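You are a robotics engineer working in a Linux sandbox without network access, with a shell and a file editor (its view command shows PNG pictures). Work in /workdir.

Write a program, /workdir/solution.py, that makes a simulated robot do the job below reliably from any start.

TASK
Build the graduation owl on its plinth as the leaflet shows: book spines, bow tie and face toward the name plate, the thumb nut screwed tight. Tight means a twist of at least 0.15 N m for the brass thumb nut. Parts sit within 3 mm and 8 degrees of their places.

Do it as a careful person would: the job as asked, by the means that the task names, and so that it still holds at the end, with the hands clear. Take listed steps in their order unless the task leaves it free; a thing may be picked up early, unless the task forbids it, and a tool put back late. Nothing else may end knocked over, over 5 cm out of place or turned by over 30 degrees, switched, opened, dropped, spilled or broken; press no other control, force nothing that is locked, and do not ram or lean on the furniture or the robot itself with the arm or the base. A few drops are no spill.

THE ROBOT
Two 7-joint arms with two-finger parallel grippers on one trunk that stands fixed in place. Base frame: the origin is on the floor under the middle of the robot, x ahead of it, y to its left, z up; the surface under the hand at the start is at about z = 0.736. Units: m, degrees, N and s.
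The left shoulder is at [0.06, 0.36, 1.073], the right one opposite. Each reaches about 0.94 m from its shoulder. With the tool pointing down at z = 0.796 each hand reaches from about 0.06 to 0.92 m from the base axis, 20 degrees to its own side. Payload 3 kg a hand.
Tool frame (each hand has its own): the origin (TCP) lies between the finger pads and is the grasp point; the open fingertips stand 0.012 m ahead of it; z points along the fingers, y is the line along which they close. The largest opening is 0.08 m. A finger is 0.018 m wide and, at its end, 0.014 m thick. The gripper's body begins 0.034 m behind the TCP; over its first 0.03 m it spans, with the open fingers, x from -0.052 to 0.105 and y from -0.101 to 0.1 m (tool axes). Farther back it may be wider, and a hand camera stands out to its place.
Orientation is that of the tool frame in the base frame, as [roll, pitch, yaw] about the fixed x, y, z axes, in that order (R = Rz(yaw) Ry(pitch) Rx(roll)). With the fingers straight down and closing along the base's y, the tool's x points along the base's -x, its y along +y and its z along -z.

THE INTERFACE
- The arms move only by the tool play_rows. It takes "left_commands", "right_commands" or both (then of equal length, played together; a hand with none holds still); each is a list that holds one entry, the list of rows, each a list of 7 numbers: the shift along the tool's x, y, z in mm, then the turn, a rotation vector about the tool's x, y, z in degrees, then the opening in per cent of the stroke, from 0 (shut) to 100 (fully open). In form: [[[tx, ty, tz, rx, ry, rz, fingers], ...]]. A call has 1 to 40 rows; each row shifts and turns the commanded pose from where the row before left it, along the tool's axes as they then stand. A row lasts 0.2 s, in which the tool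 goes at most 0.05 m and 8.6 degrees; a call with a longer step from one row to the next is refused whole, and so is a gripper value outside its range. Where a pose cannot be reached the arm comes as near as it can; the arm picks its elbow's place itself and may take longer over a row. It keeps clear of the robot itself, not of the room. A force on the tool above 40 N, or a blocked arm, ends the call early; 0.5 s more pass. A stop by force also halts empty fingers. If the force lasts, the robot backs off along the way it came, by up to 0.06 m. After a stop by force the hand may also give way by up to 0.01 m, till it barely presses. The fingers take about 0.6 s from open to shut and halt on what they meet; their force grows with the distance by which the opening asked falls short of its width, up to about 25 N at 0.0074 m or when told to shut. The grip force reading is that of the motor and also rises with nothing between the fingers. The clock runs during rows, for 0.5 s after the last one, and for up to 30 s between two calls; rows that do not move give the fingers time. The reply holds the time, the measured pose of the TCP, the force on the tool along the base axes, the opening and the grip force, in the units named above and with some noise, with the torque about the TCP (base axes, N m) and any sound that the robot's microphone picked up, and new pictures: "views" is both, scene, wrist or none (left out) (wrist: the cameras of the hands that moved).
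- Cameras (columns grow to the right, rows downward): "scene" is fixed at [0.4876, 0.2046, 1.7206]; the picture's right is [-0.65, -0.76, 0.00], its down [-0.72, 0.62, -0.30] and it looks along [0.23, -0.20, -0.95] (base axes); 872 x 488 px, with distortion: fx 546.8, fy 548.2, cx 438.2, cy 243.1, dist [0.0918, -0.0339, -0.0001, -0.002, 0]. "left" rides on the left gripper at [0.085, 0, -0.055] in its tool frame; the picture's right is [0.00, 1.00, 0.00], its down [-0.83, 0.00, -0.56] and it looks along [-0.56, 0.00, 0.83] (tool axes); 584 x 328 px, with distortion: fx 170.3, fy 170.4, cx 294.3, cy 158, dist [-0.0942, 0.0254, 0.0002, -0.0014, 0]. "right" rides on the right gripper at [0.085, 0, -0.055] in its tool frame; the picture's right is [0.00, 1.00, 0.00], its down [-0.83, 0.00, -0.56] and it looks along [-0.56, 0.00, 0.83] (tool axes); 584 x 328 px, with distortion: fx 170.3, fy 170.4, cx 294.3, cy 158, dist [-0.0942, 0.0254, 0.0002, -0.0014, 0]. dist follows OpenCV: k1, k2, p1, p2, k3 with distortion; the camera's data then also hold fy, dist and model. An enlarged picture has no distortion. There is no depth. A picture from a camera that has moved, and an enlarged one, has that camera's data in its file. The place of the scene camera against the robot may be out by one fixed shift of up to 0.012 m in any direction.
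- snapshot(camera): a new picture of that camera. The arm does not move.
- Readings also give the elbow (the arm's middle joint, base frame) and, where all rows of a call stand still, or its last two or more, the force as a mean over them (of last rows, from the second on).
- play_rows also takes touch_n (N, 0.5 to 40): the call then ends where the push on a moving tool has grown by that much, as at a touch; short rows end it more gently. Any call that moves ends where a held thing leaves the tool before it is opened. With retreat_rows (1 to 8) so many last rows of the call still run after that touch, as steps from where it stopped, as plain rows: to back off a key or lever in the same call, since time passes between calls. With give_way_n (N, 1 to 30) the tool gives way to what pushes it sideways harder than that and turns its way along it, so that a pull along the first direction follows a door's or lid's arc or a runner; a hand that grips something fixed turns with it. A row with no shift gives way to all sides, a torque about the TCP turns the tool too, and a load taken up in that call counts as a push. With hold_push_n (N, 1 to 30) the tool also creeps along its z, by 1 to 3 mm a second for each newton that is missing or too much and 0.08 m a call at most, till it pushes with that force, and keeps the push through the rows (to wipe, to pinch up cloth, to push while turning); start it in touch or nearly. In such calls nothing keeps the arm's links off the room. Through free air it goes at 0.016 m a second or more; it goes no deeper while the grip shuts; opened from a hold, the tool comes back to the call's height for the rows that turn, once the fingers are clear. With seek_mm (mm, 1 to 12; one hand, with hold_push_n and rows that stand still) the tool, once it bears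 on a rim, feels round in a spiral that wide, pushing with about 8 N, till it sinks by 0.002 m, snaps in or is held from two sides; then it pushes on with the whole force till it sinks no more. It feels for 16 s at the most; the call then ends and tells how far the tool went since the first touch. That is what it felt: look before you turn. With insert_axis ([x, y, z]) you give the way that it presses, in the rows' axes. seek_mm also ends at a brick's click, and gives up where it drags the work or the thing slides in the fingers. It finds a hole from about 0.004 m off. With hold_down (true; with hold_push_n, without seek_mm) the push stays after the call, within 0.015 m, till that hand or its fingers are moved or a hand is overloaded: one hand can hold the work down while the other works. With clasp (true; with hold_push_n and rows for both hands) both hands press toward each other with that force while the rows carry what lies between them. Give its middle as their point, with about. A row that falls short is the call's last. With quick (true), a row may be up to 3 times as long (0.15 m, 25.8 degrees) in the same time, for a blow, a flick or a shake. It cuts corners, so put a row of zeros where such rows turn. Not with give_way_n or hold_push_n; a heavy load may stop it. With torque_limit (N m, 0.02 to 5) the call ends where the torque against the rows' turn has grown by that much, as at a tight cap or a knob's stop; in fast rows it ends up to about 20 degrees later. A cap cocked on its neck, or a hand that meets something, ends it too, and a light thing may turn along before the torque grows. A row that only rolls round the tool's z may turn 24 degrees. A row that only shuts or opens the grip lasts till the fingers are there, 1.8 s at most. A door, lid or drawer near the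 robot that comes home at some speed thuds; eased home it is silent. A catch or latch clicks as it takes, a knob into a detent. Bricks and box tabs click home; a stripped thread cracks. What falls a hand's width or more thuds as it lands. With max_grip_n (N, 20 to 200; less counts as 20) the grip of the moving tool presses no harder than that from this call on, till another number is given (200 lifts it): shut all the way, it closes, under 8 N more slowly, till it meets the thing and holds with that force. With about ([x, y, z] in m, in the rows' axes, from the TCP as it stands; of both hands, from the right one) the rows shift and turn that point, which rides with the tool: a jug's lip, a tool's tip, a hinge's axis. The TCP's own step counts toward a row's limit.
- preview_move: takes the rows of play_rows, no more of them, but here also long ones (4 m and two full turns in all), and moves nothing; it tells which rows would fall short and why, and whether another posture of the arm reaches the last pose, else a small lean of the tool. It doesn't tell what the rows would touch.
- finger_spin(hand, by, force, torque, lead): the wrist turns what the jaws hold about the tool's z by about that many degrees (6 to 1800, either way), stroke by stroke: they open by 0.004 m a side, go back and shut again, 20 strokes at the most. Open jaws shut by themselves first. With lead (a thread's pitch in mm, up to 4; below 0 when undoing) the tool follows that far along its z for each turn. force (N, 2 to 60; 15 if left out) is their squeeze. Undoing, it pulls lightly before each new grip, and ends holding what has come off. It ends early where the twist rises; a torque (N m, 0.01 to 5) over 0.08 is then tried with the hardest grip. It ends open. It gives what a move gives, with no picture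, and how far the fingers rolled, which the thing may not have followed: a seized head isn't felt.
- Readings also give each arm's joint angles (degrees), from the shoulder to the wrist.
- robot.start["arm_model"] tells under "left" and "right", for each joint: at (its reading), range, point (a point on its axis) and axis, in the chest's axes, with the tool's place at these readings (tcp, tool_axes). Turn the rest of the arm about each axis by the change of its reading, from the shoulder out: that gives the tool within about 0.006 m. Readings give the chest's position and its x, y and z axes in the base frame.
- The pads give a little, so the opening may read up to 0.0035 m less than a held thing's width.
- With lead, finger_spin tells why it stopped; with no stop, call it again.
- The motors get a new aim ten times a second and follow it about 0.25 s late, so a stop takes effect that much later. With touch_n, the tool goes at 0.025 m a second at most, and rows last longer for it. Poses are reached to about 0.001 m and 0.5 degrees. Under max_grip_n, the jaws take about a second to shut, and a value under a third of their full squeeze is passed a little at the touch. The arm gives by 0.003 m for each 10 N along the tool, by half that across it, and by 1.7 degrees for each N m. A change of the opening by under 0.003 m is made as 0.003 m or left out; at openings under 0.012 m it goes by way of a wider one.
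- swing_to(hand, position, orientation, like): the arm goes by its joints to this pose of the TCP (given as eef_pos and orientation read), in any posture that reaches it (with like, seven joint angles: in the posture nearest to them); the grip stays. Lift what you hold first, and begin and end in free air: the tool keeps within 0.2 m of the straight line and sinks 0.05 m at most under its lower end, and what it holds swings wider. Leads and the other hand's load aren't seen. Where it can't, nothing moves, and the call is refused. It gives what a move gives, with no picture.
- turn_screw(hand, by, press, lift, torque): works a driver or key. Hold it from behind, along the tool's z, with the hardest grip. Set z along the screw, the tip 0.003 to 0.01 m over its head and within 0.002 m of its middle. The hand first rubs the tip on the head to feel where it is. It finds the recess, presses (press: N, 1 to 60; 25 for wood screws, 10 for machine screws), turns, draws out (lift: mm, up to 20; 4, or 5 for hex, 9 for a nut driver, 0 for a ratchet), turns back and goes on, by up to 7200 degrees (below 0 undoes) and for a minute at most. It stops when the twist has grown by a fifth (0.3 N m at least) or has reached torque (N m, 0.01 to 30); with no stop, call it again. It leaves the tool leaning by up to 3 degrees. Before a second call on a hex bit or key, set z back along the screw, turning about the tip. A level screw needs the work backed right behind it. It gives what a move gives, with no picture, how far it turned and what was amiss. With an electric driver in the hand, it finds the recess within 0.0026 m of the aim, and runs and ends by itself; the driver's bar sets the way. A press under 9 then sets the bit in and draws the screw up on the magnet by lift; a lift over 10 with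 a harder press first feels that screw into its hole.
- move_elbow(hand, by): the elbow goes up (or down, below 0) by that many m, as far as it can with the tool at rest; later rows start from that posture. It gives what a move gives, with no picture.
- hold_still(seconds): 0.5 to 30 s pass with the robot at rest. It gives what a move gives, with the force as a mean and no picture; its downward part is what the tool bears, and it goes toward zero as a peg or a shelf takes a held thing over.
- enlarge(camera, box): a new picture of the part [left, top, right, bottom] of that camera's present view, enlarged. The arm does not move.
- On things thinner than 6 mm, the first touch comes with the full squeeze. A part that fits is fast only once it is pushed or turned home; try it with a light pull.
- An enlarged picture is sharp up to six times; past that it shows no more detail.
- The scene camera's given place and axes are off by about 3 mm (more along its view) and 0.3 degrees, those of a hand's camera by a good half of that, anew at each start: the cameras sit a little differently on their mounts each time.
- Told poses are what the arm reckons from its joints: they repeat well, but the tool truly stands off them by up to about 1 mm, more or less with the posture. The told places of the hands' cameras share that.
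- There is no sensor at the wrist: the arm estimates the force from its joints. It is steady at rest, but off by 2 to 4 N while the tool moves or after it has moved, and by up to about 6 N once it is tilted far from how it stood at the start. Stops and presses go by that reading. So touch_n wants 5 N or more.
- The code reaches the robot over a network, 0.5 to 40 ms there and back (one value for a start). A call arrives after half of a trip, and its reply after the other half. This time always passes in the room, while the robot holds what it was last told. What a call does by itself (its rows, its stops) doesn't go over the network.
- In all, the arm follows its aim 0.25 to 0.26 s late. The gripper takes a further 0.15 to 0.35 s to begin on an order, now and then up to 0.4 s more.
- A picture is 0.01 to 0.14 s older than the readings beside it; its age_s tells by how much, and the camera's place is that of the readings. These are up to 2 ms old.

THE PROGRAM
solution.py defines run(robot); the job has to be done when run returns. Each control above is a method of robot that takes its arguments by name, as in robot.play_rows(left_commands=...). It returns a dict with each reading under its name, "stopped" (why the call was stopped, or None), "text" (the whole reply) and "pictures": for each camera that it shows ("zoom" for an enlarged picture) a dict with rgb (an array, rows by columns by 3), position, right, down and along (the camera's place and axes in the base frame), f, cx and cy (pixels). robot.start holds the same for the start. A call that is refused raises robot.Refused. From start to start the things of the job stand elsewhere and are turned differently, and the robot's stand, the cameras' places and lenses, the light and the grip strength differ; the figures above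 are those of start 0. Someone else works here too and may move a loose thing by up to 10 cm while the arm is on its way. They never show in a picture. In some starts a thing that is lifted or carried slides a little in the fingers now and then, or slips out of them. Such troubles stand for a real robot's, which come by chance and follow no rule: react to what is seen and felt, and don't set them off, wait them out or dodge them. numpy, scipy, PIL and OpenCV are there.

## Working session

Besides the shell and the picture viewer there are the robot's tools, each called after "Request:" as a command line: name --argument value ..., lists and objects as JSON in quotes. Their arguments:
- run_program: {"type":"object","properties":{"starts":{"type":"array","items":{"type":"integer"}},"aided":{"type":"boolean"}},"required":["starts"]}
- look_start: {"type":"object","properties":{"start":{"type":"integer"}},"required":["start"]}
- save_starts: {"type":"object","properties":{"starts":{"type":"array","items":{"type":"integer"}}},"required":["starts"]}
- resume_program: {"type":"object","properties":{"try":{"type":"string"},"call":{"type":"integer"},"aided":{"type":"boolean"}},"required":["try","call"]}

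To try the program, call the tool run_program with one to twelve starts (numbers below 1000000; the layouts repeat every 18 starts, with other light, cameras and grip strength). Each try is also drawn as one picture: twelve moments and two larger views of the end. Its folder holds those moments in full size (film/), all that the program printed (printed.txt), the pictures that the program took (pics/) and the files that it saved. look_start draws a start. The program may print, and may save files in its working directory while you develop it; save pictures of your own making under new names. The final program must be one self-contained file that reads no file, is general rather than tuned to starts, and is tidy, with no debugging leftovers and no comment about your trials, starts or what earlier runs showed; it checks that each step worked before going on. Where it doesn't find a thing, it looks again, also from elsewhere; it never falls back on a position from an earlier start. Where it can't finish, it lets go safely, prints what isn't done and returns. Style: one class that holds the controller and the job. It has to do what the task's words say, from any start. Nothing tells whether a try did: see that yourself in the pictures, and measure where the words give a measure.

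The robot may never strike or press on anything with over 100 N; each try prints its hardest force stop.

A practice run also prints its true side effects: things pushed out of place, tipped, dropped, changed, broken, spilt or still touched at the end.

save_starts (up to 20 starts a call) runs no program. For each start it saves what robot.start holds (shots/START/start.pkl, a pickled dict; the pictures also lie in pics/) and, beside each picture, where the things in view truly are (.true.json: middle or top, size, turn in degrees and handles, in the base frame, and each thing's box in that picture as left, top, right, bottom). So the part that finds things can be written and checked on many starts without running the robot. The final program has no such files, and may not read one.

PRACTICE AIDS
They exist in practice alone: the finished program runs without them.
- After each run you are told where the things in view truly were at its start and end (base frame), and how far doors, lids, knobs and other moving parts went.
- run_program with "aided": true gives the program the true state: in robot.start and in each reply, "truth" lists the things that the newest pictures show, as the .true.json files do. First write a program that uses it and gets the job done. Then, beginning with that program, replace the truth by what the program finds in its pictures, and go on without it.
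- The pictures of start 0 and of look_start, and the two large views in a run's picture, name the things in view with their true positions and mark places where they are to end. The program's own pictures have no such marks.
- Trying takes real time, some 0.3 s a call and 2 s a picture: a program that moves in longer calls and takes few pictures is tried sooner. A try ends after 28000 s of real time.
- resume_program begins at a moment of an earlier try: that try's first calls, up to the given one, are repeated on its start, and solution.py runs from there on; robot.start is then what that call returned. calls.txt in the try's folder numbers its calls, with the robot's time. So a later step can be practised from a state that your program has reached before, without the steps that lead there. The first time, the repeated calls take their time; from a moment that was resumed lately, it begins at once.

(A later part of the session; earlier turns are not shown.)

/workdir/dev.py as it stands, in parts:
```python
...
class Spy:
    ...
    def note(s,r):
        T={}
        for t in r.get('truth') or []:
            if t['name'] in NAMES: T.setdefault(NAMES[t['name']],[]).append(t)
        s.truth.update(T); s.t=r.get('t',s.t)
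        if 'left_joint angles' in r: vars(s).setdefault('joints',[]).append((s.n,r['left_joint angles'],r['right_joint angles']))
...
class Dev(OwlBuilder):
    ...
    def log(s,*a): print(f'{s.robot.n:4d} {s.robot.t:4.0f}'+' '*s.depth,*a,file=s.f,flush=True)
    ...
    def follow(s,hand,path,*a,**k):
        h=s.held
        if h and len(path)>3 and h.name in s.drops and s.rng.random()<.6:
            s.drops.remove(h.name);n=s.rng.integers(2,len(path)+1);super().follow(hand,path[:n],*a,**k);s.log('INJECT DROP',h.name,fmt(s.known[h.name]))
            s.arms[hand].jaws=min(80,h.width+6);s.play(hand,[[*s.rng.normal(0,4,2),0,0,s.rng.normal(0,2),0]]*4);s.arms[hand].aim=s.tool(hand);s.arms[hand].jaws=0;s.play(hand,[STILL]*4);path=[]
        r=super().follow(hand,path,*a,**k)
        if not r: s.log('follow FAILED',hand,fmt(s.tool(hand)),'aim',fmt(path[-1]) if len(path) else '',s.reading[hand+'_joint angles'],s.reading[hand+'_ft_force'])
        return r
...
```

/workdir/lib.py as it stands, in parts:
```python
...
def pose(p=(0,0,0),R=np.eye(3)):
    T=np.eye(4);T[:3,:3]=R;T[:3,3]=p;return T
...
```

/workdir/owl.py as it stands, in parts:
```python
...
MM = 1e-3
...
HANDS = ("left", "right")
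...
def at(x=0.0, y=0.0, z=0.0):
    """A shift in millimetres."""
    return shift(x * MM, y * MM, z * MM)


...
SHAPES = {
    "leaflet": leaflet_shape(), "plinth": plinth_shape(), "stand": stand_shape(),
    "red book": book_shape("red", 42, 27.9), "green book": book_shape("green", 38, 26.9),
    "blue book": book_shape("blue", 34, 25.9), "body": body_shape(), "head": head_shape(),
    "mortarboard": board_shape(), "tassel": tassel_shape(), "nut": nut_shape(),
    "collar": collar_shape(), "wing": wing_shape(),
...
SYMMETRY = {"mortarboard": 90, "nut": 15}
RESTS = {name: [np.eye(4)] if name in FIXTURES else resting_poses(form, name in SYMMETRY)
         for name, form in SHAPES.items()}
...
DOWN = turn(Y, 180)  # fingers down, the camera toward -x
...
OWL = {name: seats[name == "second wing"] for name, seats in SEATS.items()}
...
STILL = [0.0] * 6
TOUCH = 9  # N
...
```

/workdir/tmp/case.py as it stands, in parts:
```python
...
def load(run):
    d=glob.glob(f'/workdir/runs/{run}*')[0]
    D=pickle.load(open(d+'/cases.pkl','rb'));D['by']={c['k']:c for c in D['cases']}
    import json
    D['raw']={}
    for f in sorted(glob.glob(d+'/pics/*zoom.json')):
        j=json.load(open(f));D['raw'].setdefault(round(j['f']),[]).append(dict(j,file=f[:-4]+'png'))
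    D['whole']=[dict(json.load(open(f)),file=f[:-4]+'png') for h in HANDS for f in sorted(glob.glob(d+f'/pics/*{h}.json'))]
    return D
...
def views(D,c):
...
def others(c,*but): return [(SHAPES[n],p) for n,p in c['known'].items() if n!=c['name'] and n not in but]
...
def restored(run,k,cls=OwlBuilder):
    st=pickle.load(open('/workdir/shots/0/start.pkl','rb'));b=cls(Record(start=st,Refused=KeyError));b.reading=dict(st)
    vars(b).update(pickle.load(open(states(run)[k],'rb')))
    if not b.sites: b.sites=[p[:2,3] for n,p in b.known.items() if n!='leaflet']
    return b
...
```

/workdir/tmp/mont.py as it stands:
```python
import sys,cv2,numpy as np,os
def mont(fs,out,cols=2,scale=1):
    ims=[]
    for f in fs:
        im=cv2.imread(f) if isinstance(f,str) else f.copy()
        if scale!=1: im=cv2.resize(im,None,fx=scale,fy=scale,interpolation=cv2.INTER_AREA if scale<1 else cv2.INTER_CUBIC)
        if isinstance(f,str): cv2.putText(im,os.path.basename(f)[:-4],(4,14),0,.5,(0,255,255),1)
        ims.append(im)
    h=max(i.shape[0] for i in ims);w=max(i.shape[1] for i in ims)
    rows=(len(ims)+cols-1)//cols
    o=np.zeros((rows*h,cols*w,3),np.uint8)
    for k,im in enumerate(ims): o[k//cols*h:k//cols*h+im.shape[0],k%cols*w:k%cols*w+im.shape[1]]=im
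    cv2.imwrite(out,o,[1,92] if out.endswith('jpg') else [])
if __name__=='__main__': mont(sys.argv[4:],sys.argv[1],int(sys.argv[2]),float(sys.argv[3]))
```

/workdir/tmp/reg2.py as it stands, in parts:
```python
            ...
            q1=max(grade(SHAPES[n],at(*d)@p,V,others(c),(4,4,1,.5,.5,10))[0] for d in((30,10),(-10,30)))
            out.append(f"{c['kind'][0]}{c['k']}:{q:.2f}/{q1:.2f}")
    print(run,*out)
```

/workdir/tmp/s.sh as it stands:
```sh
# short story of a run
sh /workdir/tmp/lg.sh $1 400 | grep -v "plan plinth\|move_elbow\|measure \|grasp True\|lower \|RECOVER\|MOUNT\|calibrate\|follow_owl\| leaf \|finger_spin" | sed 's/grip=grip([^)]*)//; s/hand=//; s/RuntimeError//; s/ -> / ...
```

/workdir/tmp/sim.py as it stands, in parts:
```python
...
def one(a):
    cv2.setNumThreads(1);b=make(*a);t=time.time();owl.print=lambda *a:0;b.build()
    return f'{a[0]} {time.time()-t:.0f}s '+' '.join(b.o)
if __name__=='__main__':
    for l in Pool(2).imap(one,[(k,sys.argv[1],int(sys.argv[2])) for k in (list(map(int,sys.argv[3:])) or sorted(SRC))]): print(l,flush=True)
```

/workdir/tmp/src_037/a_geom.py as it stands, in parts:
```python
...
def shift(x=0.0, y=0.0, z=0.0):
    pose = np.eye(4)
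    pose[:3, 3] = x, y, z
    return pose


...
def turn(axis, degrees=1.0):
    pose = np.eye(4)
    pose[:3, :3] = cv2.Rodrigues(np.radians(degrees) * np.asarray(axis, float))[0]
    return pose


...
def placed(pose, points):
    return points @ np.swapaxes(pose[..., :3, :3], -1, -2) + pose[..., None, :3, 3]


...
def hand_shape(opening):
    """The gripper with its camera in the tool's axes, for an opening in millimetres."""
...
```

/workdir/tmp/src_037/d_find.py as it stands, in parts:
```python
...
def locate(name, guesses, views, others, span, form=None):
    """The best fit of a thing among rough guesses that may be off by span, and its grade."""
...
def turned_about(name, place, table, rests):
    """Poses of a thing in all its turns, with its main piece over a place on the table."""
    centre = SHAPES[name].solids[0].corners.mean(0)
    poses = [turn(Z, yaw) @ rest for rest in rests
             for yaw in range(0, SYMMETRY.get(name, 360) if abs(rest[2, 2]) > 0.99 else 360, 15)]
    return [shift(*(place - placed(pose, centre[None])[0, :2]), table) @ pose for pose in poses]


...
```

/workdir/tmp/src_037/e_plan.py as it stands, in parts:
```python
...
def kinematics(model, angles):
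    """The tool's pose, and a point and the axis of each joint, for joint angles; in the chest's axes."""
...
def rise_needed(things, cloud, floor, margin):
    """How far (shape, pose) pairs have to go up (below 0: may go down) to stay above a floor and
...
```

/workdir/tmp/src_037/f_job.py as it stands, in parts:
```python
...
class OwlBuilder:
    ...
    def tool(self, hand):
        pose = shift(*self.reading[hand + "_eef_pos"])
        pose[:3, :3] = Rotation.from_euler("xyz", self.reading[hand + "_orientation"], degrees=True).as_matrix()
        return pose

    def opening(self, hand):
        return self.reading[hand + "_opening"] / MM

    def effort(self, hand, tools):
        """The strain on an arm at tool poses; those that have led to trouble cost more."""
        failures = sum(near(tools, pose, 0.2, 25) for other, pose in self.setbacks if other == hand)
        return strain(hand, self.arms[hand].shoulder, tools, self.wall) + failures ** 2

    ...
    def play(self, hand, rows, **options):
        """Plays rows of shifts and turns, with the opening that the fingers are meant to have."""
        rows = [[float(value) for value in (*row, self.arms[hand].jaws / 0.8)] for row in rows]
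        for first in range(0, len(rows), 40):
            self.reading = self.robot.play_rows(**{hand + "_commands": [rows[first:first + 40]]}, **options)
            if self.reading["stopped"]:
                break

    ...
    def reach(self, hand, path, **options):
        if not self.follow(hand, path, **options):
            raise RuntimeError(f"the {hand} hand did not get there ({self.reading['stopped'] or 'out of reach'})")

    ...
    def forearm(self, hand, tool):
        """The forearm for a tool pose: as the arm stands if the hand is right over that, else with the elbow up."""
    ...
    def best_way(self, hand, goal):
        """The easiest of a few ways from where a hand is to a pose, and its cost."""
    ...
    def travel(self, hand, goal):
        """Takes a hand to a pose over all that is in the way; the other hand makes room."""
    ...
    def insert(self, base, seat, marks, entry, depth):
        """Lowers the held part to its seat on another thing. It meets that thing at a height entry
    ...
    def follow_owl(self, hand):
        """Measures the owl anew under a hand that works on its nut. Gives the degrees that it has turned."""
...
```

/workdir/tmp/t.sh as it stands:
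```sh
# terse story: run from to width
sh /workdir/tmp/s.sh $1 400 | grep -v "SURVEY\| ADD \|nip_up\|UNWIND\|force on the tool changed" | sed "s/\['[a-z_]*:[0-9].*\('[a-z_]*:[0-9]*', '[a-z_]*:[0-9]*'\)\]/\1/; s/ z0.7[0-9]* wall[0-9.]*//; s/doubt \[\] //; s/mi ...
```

```bash
cd /workdir; r=runs/039_start1024/ov; python3 tmp/mont.py tmp/m.jpg 2 0.6 $r/012.jpg $r/042.jpg runs/037_start1024/ov/072.jpg runs/037_start1024/ov/044.jpg; cd tmp; python3 -c "
from case import *
np.set_printoptions(precision=2,suppress=True)
for n in SEATS: print(n,[ (r[2,:3].round(2).tolist()) for r in RESTS[n]])
"
```

```text
red book [[0.0, 0.0, 1.0], [-0.0, 0.0, -1.0], [-0.0, 1.0, 0.0], [-0.0, -1.0, 0.0], [-1.0, 0.0, 0.0], [1.0, 0.0, 0.0]]
green book [[0.0, 0.0, 1.0], [-0.0, 0.0, -1.0], [-0.0, 1.0, 0.0], [-0.0, -1.0, 0.0], [-1.0, 0.0, 0.0], [1.0, 0.0, 0.0]]
blue book [[0.0, 0.0, 1.0], [-0.0, 0.0, -1.0], [-0.0, 1.0, 0.0], [-0.0, -1.0, 0.0], [-1.0, 0.0, 0.0], [1.0, 0.0, 0.0]]
body [[0.0, 0.0, 1.0], [-0.03, 1.0, -0.01], [0.88, 0.47, 0.07], [-0.88, 0.47, 0.07], [0.56, 0.82, -0.08], [-0.56, 0.82, -0.08], [-0.99, -0.1, 0.07], [0.99, -0.1, 0.07], [-0.77, -0.63, 0.07], [0.77, -0.63, 0.07], [-0.29, -0.95, 0.07], [0.29, -0.95, 0.07], [-0.0, 0.0, -1.0]]
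wing [[0.0, 0.0, 1.0], [-1.0, 0.0, 0.0], [0.91, 0.0, 0.42], [0.68, -0.7, 0.22], [0.68, 0.7, 0.22], [-0.0, -0.95, 0.3], [-0.0, 0.95, 0.3], [-0.0, 0.96, -0.28], [-0.0, -0.96, -0.28], [-0.0, 0.0, -1.0], [0.21, 0.52, -0.83], [0.21, -0.52, -0.83]]
second wing [[0.0, 0.0, 1.0], [-1.0, 0.0, 0.0], [0.91, 0.0, 0.42], [0.68, -0.7, 0.22], [0.68, 0.7, 0.22], [-0.0, -0.95, 0.3], [-0.0, 0.95, 0.3], [-0.0, 0.96, -0.28], [-0.0, -0.96, -0.28], [-0.0, 0.0, -1.0], [0.21, 0.52, -0.83], [0.21, -0.52, -0.83]]
collar [[0.0, 0.0, 1.0], [-0.0, 0.0, -1.0], [1.0, -0.02, 0.0], [-1.0, -0.02, 0.0], [0.29, -0.96, 0.0], [-0.29, -0.96, 0.0], [-0.0, 1.0, 0.0]]
head [[0.0, 0.0, 1.0], [-0.0, 0.0, -1.0], [0.33, 0.61, 0.72], [-0.33, 0.61, 0.72], [0.96, 0.29, 0.01], [-0.96, 0.29, 0.01], [0.67, 0.2, 0.72], [-0.67, 0.2, 0.72], [-0.0, 0.7, -0.72], [-0.69, 0.57, 0.44], [0.69, 0.57, 0.44], [0.96, -0.29, 0.01], [-0.96, -0.29, 0.01], [-0.63, 0.43, -0.64], [0.63, 0.43, -0.64], [0.5, 0.87, -0.02], [-0.5, 0.87, -0.02], [0.76, -0.08, -0.64], [-0.76, -0.08, -0.64], [-0.63, -0.77, 0.01], [0.63, -0.77, 0.01], [0.1, -1.0, 0.01], [-0.28, -0.92, 0.26], [-0.49, -0.59, -0.64], [0.49, -0.59, -0.64], [-0.0, 0.96, -0.26]]
mortarboard [[0.0, 0.0, 1.0], [-0.0, 0.0, -1.0]]
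tassel [[0.0, 0.0, 1.0], [-0.1, -0.99, 0.0], [-0.1, 0.99, 0.0], [-0.01, 0.0, -1.0], [-0.12, -0.57, -0.82], [-0.12, 0.57, -0.82], [0.45, 0.06, 0.89], [0.4, -0.4, 0.83]]
nut [[0.0, 0.0, 1.0], [-0.0, 0.0, -1.0], [-0.92, 0.38, 0.0]]
```

View /workdir/tmp/m.jpg

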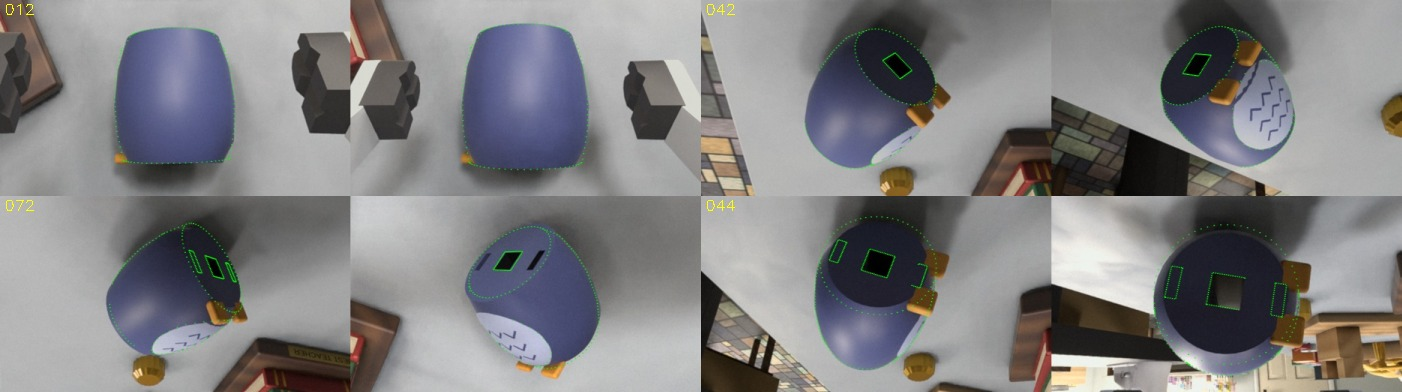

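```bash
cd /workdir/tmp; cat data.py | head -40; cat > ex1.py <<'E'
from case import *
import sys,time,os
np.set_printoptions(precision=1,suppress=True)
def err(c,p):
    n=c['name'];T=c['truth'].get(n.replace('second ',''))
    if not T: return None
    m=placed(p,SHAPES[n].middle[None])[0];t=min(T,key=lambda t:norm(t['centre']-m));sym=SYMMETRY.get(n,360)
    return norm(m-t['centre'])*1e3,(np.degrees(np.arctan2(p[1,0],p[0,0]))-t['yaw']+sym/2)%sym-sym/2,np.degrees(np.arccos(np.clip(p[2,2],-1,1))),t['tilt']
if __name__=='__main__':
  for d in sorted(glob.glob('/workdir/runs/03[1-9]*')):
    if not os.path.exists(d+'/cases.pkl'): continue
    D=load(d.split('/')[-1])
    for c in D['cases']:
        n=c['name']
        if c['kind']!='examine' or n not in ('body','head'): continue
        e=err(c,c['known'][n])
        if not e or e[3]<5: continue
        V=views(D,c);pose=c['guess'];form=SHAPES[n];o=others(c);t=time.time()
        g=[pose@turn(Z,y) for y in (-20,0,20)]
        q0,p0=locate(n,g,V,o,6*MM)
        g+=turned_about(n,placed(pose,form.solids[0].corners).mean(0)[:2],c['z'],RESTS[n])
        q1,p1=locate(n,g,V,o,6*MM)
        print(d[14:],c['k'],n,f'{q0:.2f}',np.array(err(c,p0)),f'{q1:.2f}',np.array(err(c,p1)),f'{time.time()-t:.0f}s',flush=True)
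E
OMP_NUM_THREADS=1 timeout 560 python3 ex1.py
```

```text
import sys; sys.path[:0]=['/workdir','/workdir/tmp']
import pickle,time
from owl import *
from mont import mont
np.set_printoptions(precision=2,suppress=True,linewidth=170)
NAMES={'owl plinth':'plinth','red wooden book':'red book','green wooden book':'green book','blue wooden book':'blue book','owl body':'body','owl wing':'wing','bow tie collar':'collar','owl head':'head','mortarboard':'mortarboard','gold tassel':'tassel','brass thumb nut':'nut','wing stand':'stand','owl leaflet':'leaflet'}
def tpose(t):
    n=NAMES[t['name']]; m=SHAPES[n].middle
    if n=='leaflet': m=np.array([0,.0965,.1325])
    return n,shift(*t['centre'])@turn(Z,t['yaw'])@shift(*-m)
def survey(i):
    S=pickle.load(open(f'/workdir/runs/009_start{i}/survey.pkl','rb'))
    T=[tpose(t) for t in S['truth'].values() if t['name'] in NAMES and t['tilt']<3]
    return S,T
def close():
    L=[l for l in pickle.load(open('/workdir/runs/004_start9/log.pkl','rb')) if 'dist' not in l[2]]
    def F(n,x,y,yaw,z=0):
        m=SHAPES[n].middle; return shift(x,y,.731+z)@turn(Z,yaw)@shift(-m[0],-m[1],0)
    return {n:(F(n,*a),L[i:j]) for n,a,i,j in [('red book',(.554,.433,12),0,5),('body',(.666,.517,-21),5,10),('head',(.697,.432,-3),10,15),('wing',(.669,.356,24),15,20),('collar',(.616,.169,61),20,25),('nut',(.669,-.037,0),25,30),('tassel',(.669,.067,-96,.046),30,35),('mortarboard',(.763,.032,169),35,39),('plinth',(.73,.178,-36),41,51)]}
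def show(v): return np.clip(v.rgb[...,::-1]*165,0,255).astype(np.uint8).copy()
def draw(v,items,others=(),im=None,crop=False,s=1):
    im=show(v) if im is None else im
    if s!=1: im=cv2.resize(im,None,fx=s,fy=s,interpolation=cv2.INTER_CUBIC)
    for form,pose in items:
        p=visible_edges(form,pose,v,others,2000)[0]
        for u in (project(v,p)+.5)*s-.5: cv2.circle(im,tuple(np.round(u*16).astype(int)),6,(0,255,0),-1,cv2.LINE_AA,4)
    if crop:
        q=project(v,placed(pose,form.corners))*s;c=(q.min(0)+q.max(0))/2
        im=cv2.getRectSubPix(im,(crop,crop),tuple(np.round(c)+.5))
    return im
def dif(a,b):
    return np.r_[(a[:3,3]-b[:3,3])*1000,rotvec(a@inv(b))]
def calib(S):
    off={}
    for h in HANDS:
        out=[]
        for hh,tool,op,z in S['fingers']:
            if hh!=h: continue
            f=pad_shape(op*1000);v=make_view(z)
            best=max((fit(f,tool@at(0,dy,dz),[v],(3,3,3,.01,.01,.01),reach=3*MM) for dy in(-2,0,2) for dz in (-2,0,2)),key=lambda a:a[1])
037_start1024 38 body 1.38 [  2.   -0.2 179.4 180. ] 1.38 [  2.   -0.2 179.4 180. ] 2s
037_start1024 51 body 1.21 [  2.1   0.5 179.3 180. ] 1.21 [  2.1   0.5 179.3 180. ] 2s
037_start1024 63 body 1.36 [  1.5   0.4 179.6 180. ] 1.36 [  1.5   0.4 179.6 180. ] 2s
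037_start1024 67 body 1.39 [  1.8  -0.8 179.4 180. ] 1.39 [  1.8  -0.8 179.4 180. ] 2s
037_start1024 72 body 0.86 [  2.2 176.5  89.2  94. ] 0.98 [ 1.8  1.4 93.1 94. ] 2s
037_start1024 81 body 1.07 [ 1.5 -0.2 92.8 94. ] 1.07 [ 1.5 -0.2 92.8 94. ] 2s
038_start1024 28 body 1.36 [ 2.  -1.8 93.2 94. ] 1.36 [ 2.  -1.8 93.2 94. ] 2s
039_start1024 6 body 1.41 [  2.2  -0.4 179.6 180. ] 1.41 [  2.2  -0.4 179.6 180. ] 2s
039_start1024 28 body 1.32 [  2.   -0.4 179.3 180. ] 1.32 [  2.   -0.4 179.3 180. ] 2s
039_start1024 42 body 1.32 [ 1.8 -1.3 92.9 94. ] 1.32 [ 1.8 -1.3 92.9 94. ] 2s
```

```bash
cd /workdir; sed -n 293,312p runs/037_start1009/log.txt | cut -c1-170; sed -n 310p runs/037_start1009/log.txt | grep -o "tass[^]]*]"; cd tmp; python3 - <<'E'
from case import *
D=load('037_start1009')
for c in D['cases']:
    if c['k']>=116: print(c['k'],c['kind'],c['name'],c['truth']['tassel'][0]['yaw'],c['truth']['plinth'][0]['yaw'],end=' | ')
E
cd ..; ls runs/037_start1009/pics | grep -c png; grep -n "finger_spin" runs/037_start1009/calls.txt | head -3; awk '$1<=572' runs/037_start1009/calls.txt | grep -c "snapshot\|enlarge"
```

```text
 476  800  plan nut -> cost=20.96 hand=left grip=grip(z[ 0.3 -0.5 -0.8] x[-0.4  0.7 -0.5] at[-0.8  1.4 17.7]) goal=(760.0,140.0,739.2 y0.0 t0.0) last=False 1s
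 480  814  measure nut #117 q1.70 (840.0,83.6,740.8 y7.0 t0.1) moved [0.4 3.  1.6 0.1 0.  7.7] err[-1.0 2.6 1.3 y1 T0]
 482  817  measure nut #118 q1.66 (840.2,82.8,739.9 y10.5 t0.1) moved [ 0.2 -0.8 -0.9 -0.1  0.1  3.5] err[-0.8 1.8 0.3 y4 T0]
 482  817  plan nut -> cost=inf 1s
 482  817  CLEAR_WAY .. nut ..
 482  817   plan nut -> cost=inf 1s
 482  817  BRING_IN_REACH done []
 482  817  plan nut -> cost=inf 1s
 482  817  FISH_OUT nut
 482  817   plan nut -> cost=5.00 hand=left grip=grip(z[ 0.5 -0.2 -0.8] x[ 0.8 -0.3  0.6] at[-0.  -0.  17.2]) goal=(840.2,82.8,739.2 y10.5 t0.0) last=True 0s
 486  827   measure nut #119 q1.60 (841.9,81.3,740.2 y11.2 t0.2) moved [ 1.7 -1.5  1.  -0.1  0.1  0.7] err[0.9 0.3 0.6 y5 T0]
 489  832   measure nut #120 q1.58 (841.9,81.2,741.1 y5.2 t0.3) moved [-0.  -0.1  0.9 -0.1  0.1 -6. ] err[0.9 0.2 1.6 y-1 T0]
 495  840   grasp False #121 q1.48 moved [ 0.7 -0.5 -1.1  0.1  0.1 -0. ] (841.7,81.0,759.3 y5.2 t0.6) err[0.7 -0.1 0.7 y-2 T1] op24.2
 495  840   SET_ASIDE
 498  854    lower 0 -> 0.38 2s
 500  857  SURVEY nut
 541  879   identify 4s z0.7391 wall0.55 doubt ['nut'] missing [] #122 q0.84
 541  879      leaf plin[1.3 1.0 0.5 y-0 T0] stan[-0.2 -0.9 0.1 y-1 T0] red [0.9 1.5 -0.0 y-1 T0] gree[0.9 1.4 -0.0 y-0 T0] blue[1.9 1.4 -0.0 y-0 T0] body[2.0 1.2 -0.0 y-
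 546  894   examine nut #123 q1.49 (759.9,141.3,739.2 y23.6 t0.0) err[-0.1 0.3 -0.4 y2 T0]
 546  894  plan nut -> cost=2.02 hand=left grip=grip(z[-0. -0. -1.] x[ 0.9  0.5 -0. ] at[ 0.   0.  14.5]) goal=(693.9,10.0,928.0 y59.9 t0.2) last=True 0s
tass[7.9 -5.6 1.0 y-22 T0]
116 measure tassel 40.0 60.0 | 117 measure nut 40.0 60.0 | 118 measure nut 40.0 60.0 | 119 measure nut 40.0 60.0 | 120 measure nut 46.0 60.0 | 121 grasp nut 48.0 60.0 | 122 survey plinth 62.0 60.0 | 123 examine nut 62.0 60.0 | 124 measure nut 62.0 60.0 | 125 measure nut 62.0 60.0 | 126 grasp nut 62.0 60.0 | 127 measure plinth 62.0 60.0 | 128 grasp nut 62.0 60.0 | 129 grasp nut 62.0 60.0 | 130 survey plinth 57.0 56.0 | 131 measure nut 57.0 56.0 | 132 measure nut 57.0 56.0 | 346
570:570 980.8 s finger_spin
775:775 1333.9 s finger_spin
257
```

```bash
cd /workdir/tmp; python3 - <<'E'
from case import *
np.set_printoptions(precision=1,suppress=True)
D=load('037_start1009');b=restored('037_start1009',-1)
J={n:(l,r) for n,l,r in D['joints']}
for k,n in ((118,482),(119,486),(120,489),(121,495)):
    c=D['by'][k];tool=c['tools']['left'];y=c['truth']['tassel'][0]['yaw']
    p=c['known']['tassel']@turn(Z,y-39.7);knot=placed(p,np.array([[46.5,0,3],[46.5,0,-26]])*MM)
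    q=placed(inv(tool),knot)*1e3
    _,pts,axes=kinematics(b.arms['left'].model,np.array(J[n][0]))
    pts=placed(b.chest,pts)
    b.reading['left_joint angles']=J[n][0];b.reading['left_eef_pos']=tool[:3,3];b.reading['left_orientation']=Rotation.from_matrix(tool[:3,:3]).as_euler('xyz',degrees=True)
    F=b.forearm('left',tool)
    sk=placed(c['known']['tassel'],SHAPES['tassel'].skin)
    print(k,y,q,'r',norm(q[:,:2],axis=1),'wrist in tool',placed(inv(tool),pts[4:5])*1e3,'fore',placed(inv(F[1]),knot)*1e3,J[n][0],[round(rise_needed([x],sk,0,m*MM)*1e3) for x in ((hand_shape(36),tool),F) for m in (0,5,10,20)])
E
cd ..; ls runs/037_start1009/film
```

```text
00_0s.png
01_60s.png
02_113s.png
03_159s.png
04_226s.png
05_321s.png
06_467s.png
07_645s.png
08_894s.png
09_1206s.png
10_1341s.png
11_1531s.pngTraceback (most recent call last):
  File "<stdin>", line 9, in <module>
KeyError: 482
```

```bash
cd /workdir/tmp; cat > x1.py <<'E'
from case import *
np.set_printoptions(precision=1,suppress=True)
D=load('037_start1009');b=restored('037_start1009',-1)
J={n:(l,r) for n,l,r in D['joints']}
for k,n in ((118,482),(119,486),(120,489),(121,495)):
    n=max(j for j in J if j<=n)
    c=D['by'][k];tool=c['tools']['left'];y=c['truth']['tassel'][0]['yaw']
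    p=c['known']['tassel']@turn(Z,y-39.7);knot=placed(p,np.array([[46.5,0,3],[46.5,0,-26]])*MM)
    q=placed(inv(tool),knot)*1e3
    _,pts,axes=kinematics(b.arms['left'].model,np.array(J[n][0]))
    pts=placed(b.chest,pts)
    b.reading['left_joint angles']=J[n][0];b.reading['left_eef_pos']=tool[:3,3];b.reading['left_orientation']=Rotation.from_matrix(tool[:3,:3]).as_euler('xyz',degrees=True)
    F=b.forearm('left',tool)
    sk=placed(c['known']['tassel'],SHAPES['tassel'].skin)
    print(k,y,q.tolist().__repr__()[:0],q.ravel(),'r',norm(q[:,:2],axis=1),'wrist in tool',placed(inv(tool),pts[4:5])*1e3,'fore',placed(inv(F[1]),knot).ravel()*1e3,J[n][0],[round(rise_needed([x],sk,0,m*MM)*1e3) for x in ((hand_shape(36),tool),F) for m in (0,5,10,20)])
E
python3 x1.py
```

```text
118 40.0  [ -37.9 -114.8 -119.1  -22.5 -114.7  -94.5] r [120.9 116.9] wrist in tool [[  40.7  -77.7 -207.1]] fore [ 35.5 -86.9  80.6  52.8 -73.3  99.4] [14.7, 62.7, 5.7, 68.1, 31.3, 26.5, -62.1] [-789, 49, 114, 127, -47, -41, -33, -20]
119 40.0  [ -44.    61.8 -114.5  -60.7   61.7  -90.8] r [75.9 86.6] wrist in tool [[ -76.4  -43.8 -207. ]] fore [-57.8 -75.9 108.  -38.4 -84.1 127.9] [18.0, 55.1, 0.5, 78.3, -23.7, 12.9, -150.4] [-841, -836, -1, 16, -902, -897, -892, -882]
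120 46.0  [ -19.3   56.1 -162.1  -35.8   55.8 -138.3] r [59.3 66.3] wrist in tool [[ -75.7  -44.5 -206.9]] fore [-89.9 -57.5  62.6 -71.4 -65.8  83.4] [19.5, 62.3, -1.4, 73.5, -22.4, 10.7, -149.2] [-787, -21, 48, 65, -849, -844, -839, -829]
121 48.0  [   1.    64.7 -182.   -15.6   64.7 -158.2] r [64.7 66.6] wrist in tool [[ -79.8  -36.7 -207.3]] fore [-110.5  -58.7   42.1  -92.   -65.7   63.3] [15.8, 66.2, 3.0, 71.0, -24.9, 8.6, -155.5] [-760, 77, 85, 101, -824, -819, -814, -804]
```

```bash
cd /workdir; tail -5 runs/037_start1014/log.txt | cut -c1-200; ls runs/037_start1014/*.pkl | tr '\n' ' '; for r in 1010 1015 1014; do sh tmp/t.sh 037_start$r 0 9999 210 | grep -A3 "!! play_rows\|RAISED" | grep -v "plan \|^--" | head -14; done
```

```text
 733 1517    nip_up left -> 0.38 36s
 735 1517    follow_owl left -> 0.71 8s col0 hea0 mor0 tas-23 nut-64 h96 err[0.3 1.4 -0.0 y-1 T0] (753.2,82.1,944.9 y41.6 t159.8)
 737 1522   measure nut #116 q1.63 (754.9,82.4,931.4 y-101.8 t0.4) moved [ 0.2  0.1  1.9  0.1 -0.4 -1. ] err[0.9 1.4 2.9 y2 T0]
 737 1522 RECOVER
 738 1528 END real 2859 built 11
runs/037_start1014/cases.pkl runs/037_start1014/state0.pkl runs/037_start1014/state123.pkl runs/037_start1014/state151.pkl runs/037_start1014/state185.pkl runs/037_start1014/state215.pkl runs/037_start1014/state240.pkl runs/037_start1014/state400.pkl runs/037_start1014/state416.pkl runs/037_start1014/state444.pkl runs/037_start1014/state473.pkl runs/037_start1014/state500.pkl runs/037_start1014/state527.pkl runs/037_start1014/state62.pkl runs/037_start1014/state79.pkl 62 RAISED ('the red book is not where it was') 'measure:1470', 'miss:1459'
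104 identify 13s #5 q1.44
467 !! play_rows ['left hand row 2 (row 2: the arm is stretched; short by 0.021 m and 0.0 degrees)'] 
467 follow FAILED left (838.9,112.0,774.6 y57.2 t137.0) aim (840.5,111.9,753.3 y57.1 t137.0)  [2.9, 0.2, 2.3]
467 RAISED ('the left hand did not get there (out of reach)') 'approach:1672', 'reach:1136'
509 identify 5s #110 q1.24
522 grasp False #113 q1.42 moved [-0. 0.5 -0.8 -0.3 -2.5 -0.5] (841.8,113.3,756.4 y11.7 t2.6) err[0.0 -0.5 -0.2 y5 T0] op24.1
326 !! play_rows ['left hand row 3 (row 3: joint 5, 6 at its end (1 is at the shoulder); short by 0.004 m and 0.0 degrees)'] 
326 follow FAILED left (728.6,90.9,993.7 y14.9 t125.9) aim (728.8,90.7,1070.0 y15.0 t125.8)  [2.4, 0.0, -0.7]
327 !! play_rows ['left hand row 12 (row 12: joint 5, 6 at its end (1 is at the shoulder); short by 0.007 m and 4.0 degrees)'] 
327 follow FAILED left (615.5,193.2,1011.6 y-57.7 t144.6) aim (410.0,380.0,1040.0 y180.0 t180.0)  [3.3, 1.7, 0.6]
327 RAISED ('the left hand did not get there (out of reach)') 'travel:1218', 'reach:1136'
329 !! play_rows ['left hand row 1 (row 1: joint 5, 6 at its end (1 is at the shoulder); short by 0.027 m and 0.0 degrees)'] 
329 follow FAILED left (615.4,192.8,1014.4 y-57.5 t144.6) aim (615.7,192.8,1070.0 y-57.5 t144.6)  [1.9, 0.3, 0.3]
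371 identify 7s #68 q1.10
263 RAISED ('the second wing is not where it was') 'measure:1470', 'miss:1459'
306 identify 17s doubt ['second wing'] #60 q0.96
310 examine second wing #61 q1.10 (714.6,-75.8,749.8 y151.2 t72.5) err[-0.1 -0.6 0.8 y0 T72]
320 RAISED ('the fingers did not close on the second wing as they should') ['fish_out:1971', 'pick:1686']
321 SET_ASIDE
325 follow FAILED left (770.4,297.5,770.6 y-90.1 t138.0) aim (771.2,297.4,758.9 y-90.0 t138.0)  [-0.9, 3.2, 0.7]
368 identify 5s doubt ['second wing'] #64 q0.95
```

```bash
cd /workdir; cat > solution.py <<'E'
import sys; sys.path.insert(0,'/workdir')
import dev, owl
from dev import *
def stroke(s,hand,closed,press,lean_,total=60,step=5,z=14):
    arm, middle = s.arms[hand], s.known["tassel"] @ at(z=z)
    strokes = [[middle @ turn(Z, yaw + side * total / 2) @ DOWN @ turn(Y, lean) for side in (1, -1)] for yaw in (0, 180) for lean in (lean_, -lean_)]
    start = min(strokes, key=lambda ends: sum(min(s.effort(hand, end), 9) + s.best_way(hand, end)[0] for end in ends))[0]
    sink, screw = np.kron(np.eye(2), -start[2, :3])
    s.travel(hand, at(z=25) @ start);s.reach(hand, [at(z=6) @ start], touch_n=TOUCH);s.follow(hand, [start], pace=4)
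    T=lambda:s.reading[hand + "_wrist_torque"][2]
    t0=T()
    s.play(hand, [press / 2 * sink] * 2)
    if closed: arm.jaws = 0
    else: arm.jaws=30
    s.play(hand, [STILL] * 3);t1=T();f=s.reading[hand+'_ft_force'];g=s.reading[hand+'_gripper_force']
    tq=[];op=[]
    for _ in range(total//step):
        s.play(hand, [step * screw,STILL,STILL]);tq.append(T());op.append(s.opening(hand))
    arm.jaws = 36
    s.play(hand, [STILL] * 4);t2=T()
    s.play(hand, [-4 * screw, STILL, -2 * max(press,4) * sink]);t3=T()
    arm.aim = s.tool(hand)
    s.log('STROKE',closed,press,lean_,'F',f,g,'t0 t1',t0,t1,'|',' '.join(f'{100*t:.0f}' for t in tq),'|',t2,t3,'op',' '.join(f'{t:.1f}' for t in op))
    s.follow_owl(hand)
def job(s):
    h='left'
    for hh in HANDS: s.arms[hh].aim=s.tool(hh)
    s.arms[h].jaws=36
    s.note('plinth',shift(.7540,.0820,s.known['plinth'][2,3])@turn(Z,-100.5));s.known['nut']=s.known['plinth']@OWL['nut']
    s.follow_owl(h)
    for a in ((1,8,20),(0,8,20),(1,8,20),(1,5,20)):
        stroke(s,h,*a)
def run(robot): dev.run(robot,job,'/workdir/runs/037_start1014/state527.pkl')
E
```

```text
(no output)
```

Request:
resume_program --try "037_start1014" --call 735 --aided true

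```text
start 1014: the program ran to its end; ended at 1632 s after 86 calls; force stops 0; side effects: none; picture: runs/040_start1014/film.png
truly, at the start (base frame, m): owl plinth middle [0.743, 0.069, 0.84], turned -89.0 degrees; red wooden book middle [0.704, 0.21, 0.749], turned 59.0 degrees; green wooden book middle [0.769, 0.335, 0.749], turned -118.0 degrees; blue wooden book middle [0.833, -0.032, 0.749], turned 75.0 degrees; owl body middle [0.595, 0.237, 0.767], turned -15.0 degrees; owl wing middle [0.709, -0.102, 0.763], turned 144.0 degrees; owl wing middle [0.578, -0.15, 0.764], turned 70.0 degrees; bow tie collar middle [0.729, -0.214, 0.747], turned -115.0 degrees; owl head middle [0.832, 0.194, 0.761], turned 180.0 degrees; mortarboard middle [0.684, -0.136, 0.749], turned -117.0 degrees; gold tassel middle [0.633, -0.029, 0.777], turned -89.0 degrees; brass thumb nut middle [0.646, 0.129, 0.749], turned 75.0 degrees; crayon box middle [0.559, -0.302, 0.754], turned -96.0 degrees; raisin box middle [0.555, -0.397, 0.754], turned -93.0 degrees; sticker box middle [0.551, -0.492, 0.754], turned -90.0 degrees; gift tray middle [0.783, -0.407, 0.756], turned -93.0 degrees
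truly, at the end (base frame, m): owl plinth middle [0.764, 0.092, 0.84], turned -119.0 degrees; red wooden book middle [0.765, 0.093, 0.763], turned -119.0 degrees; green wooden book middle [0.764, 0.092, 0.779], turned -119.0 degrees; blue wooden book middle [0.764, 0.092, 0.795], turned -120.0 degrees; owl body middle [0.764, 0.093, 0.829], turned -119.0 degrees; owl wing middle [0.776, 0.114, 0.835], turned 61.0 degrees; owl wing middle [0.752, 0.071, 0.835], turned -119.0 degrees; bow tie collar middle [0.758, 0.096, 0.861], turned -119.0 degrees; owl head middle [0.762, 0.094, 0.887], turned -119.0 degrees; mortarboard middle [0.765, 0.093, 0.915], turned 61.0 degrees; gold tassel middle [0.748, 0.079, 0.913], turned -142.0 degrees; brass thumb nut middle [0.764, 0.092, 0.936], turned 177.0 degrees; owl leaflet middle [1.001, 0.044, 0.874], turned -93.0 degrees; wing stand middle [0.597, -0.029, 0.77], turned -89.0 degrees; raisin box middle [0.555, -0.397, 0.754], turned -93.0 degrees; crayon box middle [0.559, -0.302, 0.754], turned -96.0 degrees
```

```bash
cd /workdir; d=$(ls -dt runs/* | head -1); echo $d; cut -c1-300 $d/log.txt
```

```text
runs/040_start1014
   2 1517 follow_owl left -> 0.56 4s col0 hea0 mor0 tas-23 nut-64 h96 err[0.0 1.5 0.6 y-1 T0] (753.1,82.4,944.8 y41.6 t159.8)
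  21 1546 STROKE 1 8 20 F [-4.6, 1.3, 12.1] 27.1 t0 t1 -0.04 -0.19 | 25 38 30 20 34 26 5 -4 -5 7 29 26 | -0.06 -0.03 op 22.9 23.2 23.6 24.2 24.2 24.5 24.2 24.2 23.6 23.2 22.9 23.2
  23 1546 follow_owl left -> 4.62 4s col0 hea0 mor0 tas-23 nut-64 h96 err[1.2 1.0 0.6 y-1 T0] (754.8,81.8,945.6 y32.8 t160.1)
  42 1574 STROKE 0 8 20 F [-2.5, -0.1, 10.9] 1.1 t0 t1 0.06 0.06 | -6 -7 -6 -2 -11 1 0 12 -5 2 3 6 | -0.04 -0.09 op 29.5 29.5 29.5 29.5 29.5 29.5 29.5 29.5 29.5 29.5 29.5 29.5
  44 1574 follow_owl left -> 0.56 4s col0 hea-1 mor-1 tas-23 nut-64 h96 err[1.0 1.4 0.6 y-1 T0] (759.8,85.2,945.7 y28.2 t160.0)
  63 1603 STROKE 1 8 20 F [-4.9, -1.4, 12.4] 26.8 t0 t1 0.01 -0.07 | 2 34 38 15 25 27 17 8 5 -4 17 32 | 0.01 -0.01 op 22.9 23.2 23.6 23.9 24.2 24.5 24.5 24.2 23.6 22.9 22.9 22.9
  65 1603 follow_owl left -> 4.74 4s col-1 hea-1 mor-1 tas-24 nut-65 h96 err[1.1 1.1 0.6 y-1 T0] (759.8,84.9,945.8 y27.7 t160.0)
  84 1632 STROKE 1 5 20 F [-3.1, 0.0, 8.3] 26.6 t0 t1 0.07 -0.16 | -9 18 33 32 26 22 24 28 11 7 -9 14 | -0.05 0.08 op 22.9 22.9 23.2 23.6 23.9 24.2 24.5 24.5 24.2 23.9 23.2 22.9
  86 1632 follow_owl left -> 8.99 4s col0 hea0 mor0 tas-23 nut-64 h96 err[1.0 1.6 0.6 y-1 T0] (761.6,91.0,943.0 y23.0 t160.0)
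  86 1632 END real 316 built 10
```

```bash
cd /workdir/tmp; cat ed.py; sed -n 1,110p ../src/a_geom.py
```

```text
import os
os.chdir('/workdir/src')
def sub(f,a,b):
    s=open(f).read(); assert a in s,(f,a); open(f,'w').write(s.replace(a,b))
def between(f,a,b,new):
    s=open(f).read(); i=s.index(a); j=s.index(b,i+1) if b else len(s); open(f,'w').write(s[:i]+new+s[j:])
def build(): os.system('sh /workdir/build.sh')
"""Builds the graduation owl on its plinth.

Every thing is a union of painted convex solids. The hand cameras find the things by
their colours and measure them by their edges; a planner picks grips, with regrips where
they are needed; each part is measured in the hand, set down and checked in its place.
Poses are 4 x 4 matrices in metres; shapes are written in millimetres, angles in degrees.
"""
import itertools
from collections import Counter
from contextlib import suppress
from functools import lru_cache
from types import SimpleNamespace as Record

import cv2
import numpy as np
from numpy.linalg import inv, norm
from scipy import ndimage
from scipy.spatial import ConvexHull
from scipy.spatial.transform import Rotation

MM = 1e-3
X, Y, Z = np.eye(3)
HANDS = ("left", "right")
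POST, SLOT = 197, 17  # height of the post; a wing's slot from the body's middle
TAB, BRIDGE = -15.5, 43.6  # a wing's tab from its plate; height of the underside of its bridge

# Hue and its spread, least and most saturation, least and most brightness (the table's is 1).
COLOURS = {
    "red": (1, 9, 0.28, 1, 0.1, 9), "green": (136, 18, 0.16, 0.8, 0.1, 9),
    "blue": (213, 8, 0.28, 0.9, 0.1, 9), "pages": (40, 14, 0.12, 0.33, 0.15, 9),
    "indigo": (233, 10, 0.21, 0.6, 0.08, 9), "belly": (229, 14, 0.1, 0.24, 0.4, 9),
    "orange": (31, 7, 0.5, 0.9, 0.2, 9), "eye": (27, 16, 0.1, 0.5, 0.05, 9),
    "tan": (26, 6, 0.24, 0.55, 0.2, 9), "white": (40, 999, 0, 0.13, 0.6, 9),
    "black": (0, 999, 0, 0.22, 0.14, 0.7), "brass": (40, 8, 0.5, 1, 0.08, 9),
    "yellow": (43, 10, 0.48, 1, 0.2, 9), "brown": (20, 8, 0.17, 0.58, 0.12, 0.95),
    "plate": (41, 7, 0.35, 0.9, 0.12, 9), "wood": (31, 6, 0.28, 0.66, 0.3, 9),
    "pad": (0, 999, 0, 0.3, 0, 0.45), "steel": (0, 999, 0, 0.15, 0.45, 9),
    "table": (0, 999, 0, 0.1, 0.5, 9), "hole": (0, 1, 9, 9, 9, 9), "any": (0, 1, 9, 9, 9, 9),
}
PAINT = {name: number for number, name in enumerate(COLOURS)}
PALETTE = np.array(list(COLOURS.values()), np.float32)
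GLARE = PALETTE * np.float32([1, 1.4, 0.5, 1, 0.5, 1.6])  # the same, allowing for sheen and shade close up
GLARE[PAINT["black"], 4:] = 0, 9  # black may be pitch dark, or shine as brightly as the table


# ---------------------------------------------------------------- poses

def shift(x=0.0, y=0.0, z=0.0):
    pose = np.eye(4)
    pose[:3, 3] = x, y, z
    return pose


def at(x=0.0, y=0.0, z=0.0):
    """A shift in millimetres."""
    return shift(x * MM, y * MM, z * MM)


def turn(axis, degrees=1.0):
    pose = np.eye(4)
    pose[:3, :3] = cv2.Rodrigues(np.radians(degrees) * np.asarray(axis, float))[0]
    return pose


def rotvec(pose):
    return Rotation.from_matrix(pose[..., :3, :3]).as_rotvec(degrees=True)


def gap(a, b):
    """Distance and angle between two poses."""
    cosine = ((a[..., :3, :3] * b[..., :3, :3]).sum((-1, -2)) - 1) / 2
    return (norm(a[..., :3, 3] - b[..., :3, 3], axis=-1),
            np.degrees(np.arccos(np.clip(cosine, -1, 1))))


def near(a, b, distance, degrees):
    way, angle = gap(a, b)
    return (way < distance) & (angle < degrees)


def blend(a, b, share):
    pose = a @ turn(rotvec(inv(a) @ b), share)
    pose[:3, 3] += share * (b[:3, 3] - a[:3, 3])
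    return pose


def placed(pose, points):
    return points @ np.swapaxes(pose[..., :3, :3], -1, -2) + pose[..., None, :3, 3]


def unit(vectors):
    return vectors / np.sqrt(dot(vectors, vectors) + 1e-24)[..., None]


def dot(a, b):
    return np.einsum("...i,...i", a, b)


def cross(a, b, ahead=np.array([1, 2, 0])):
    return (a * b.take(ahead, -1) - a.take(ahead, -1) * b).take(ahead, -1)


def level(pose):
    """The nearest upright pose."""
    return shift(*pose[:3, 3]) @ turn(Z, np.degrees(np.arctan2(pose[1, 0], pose[0, 0])))


# ---------------------------------------------------------------- shapes

def box(x, y, z):
```

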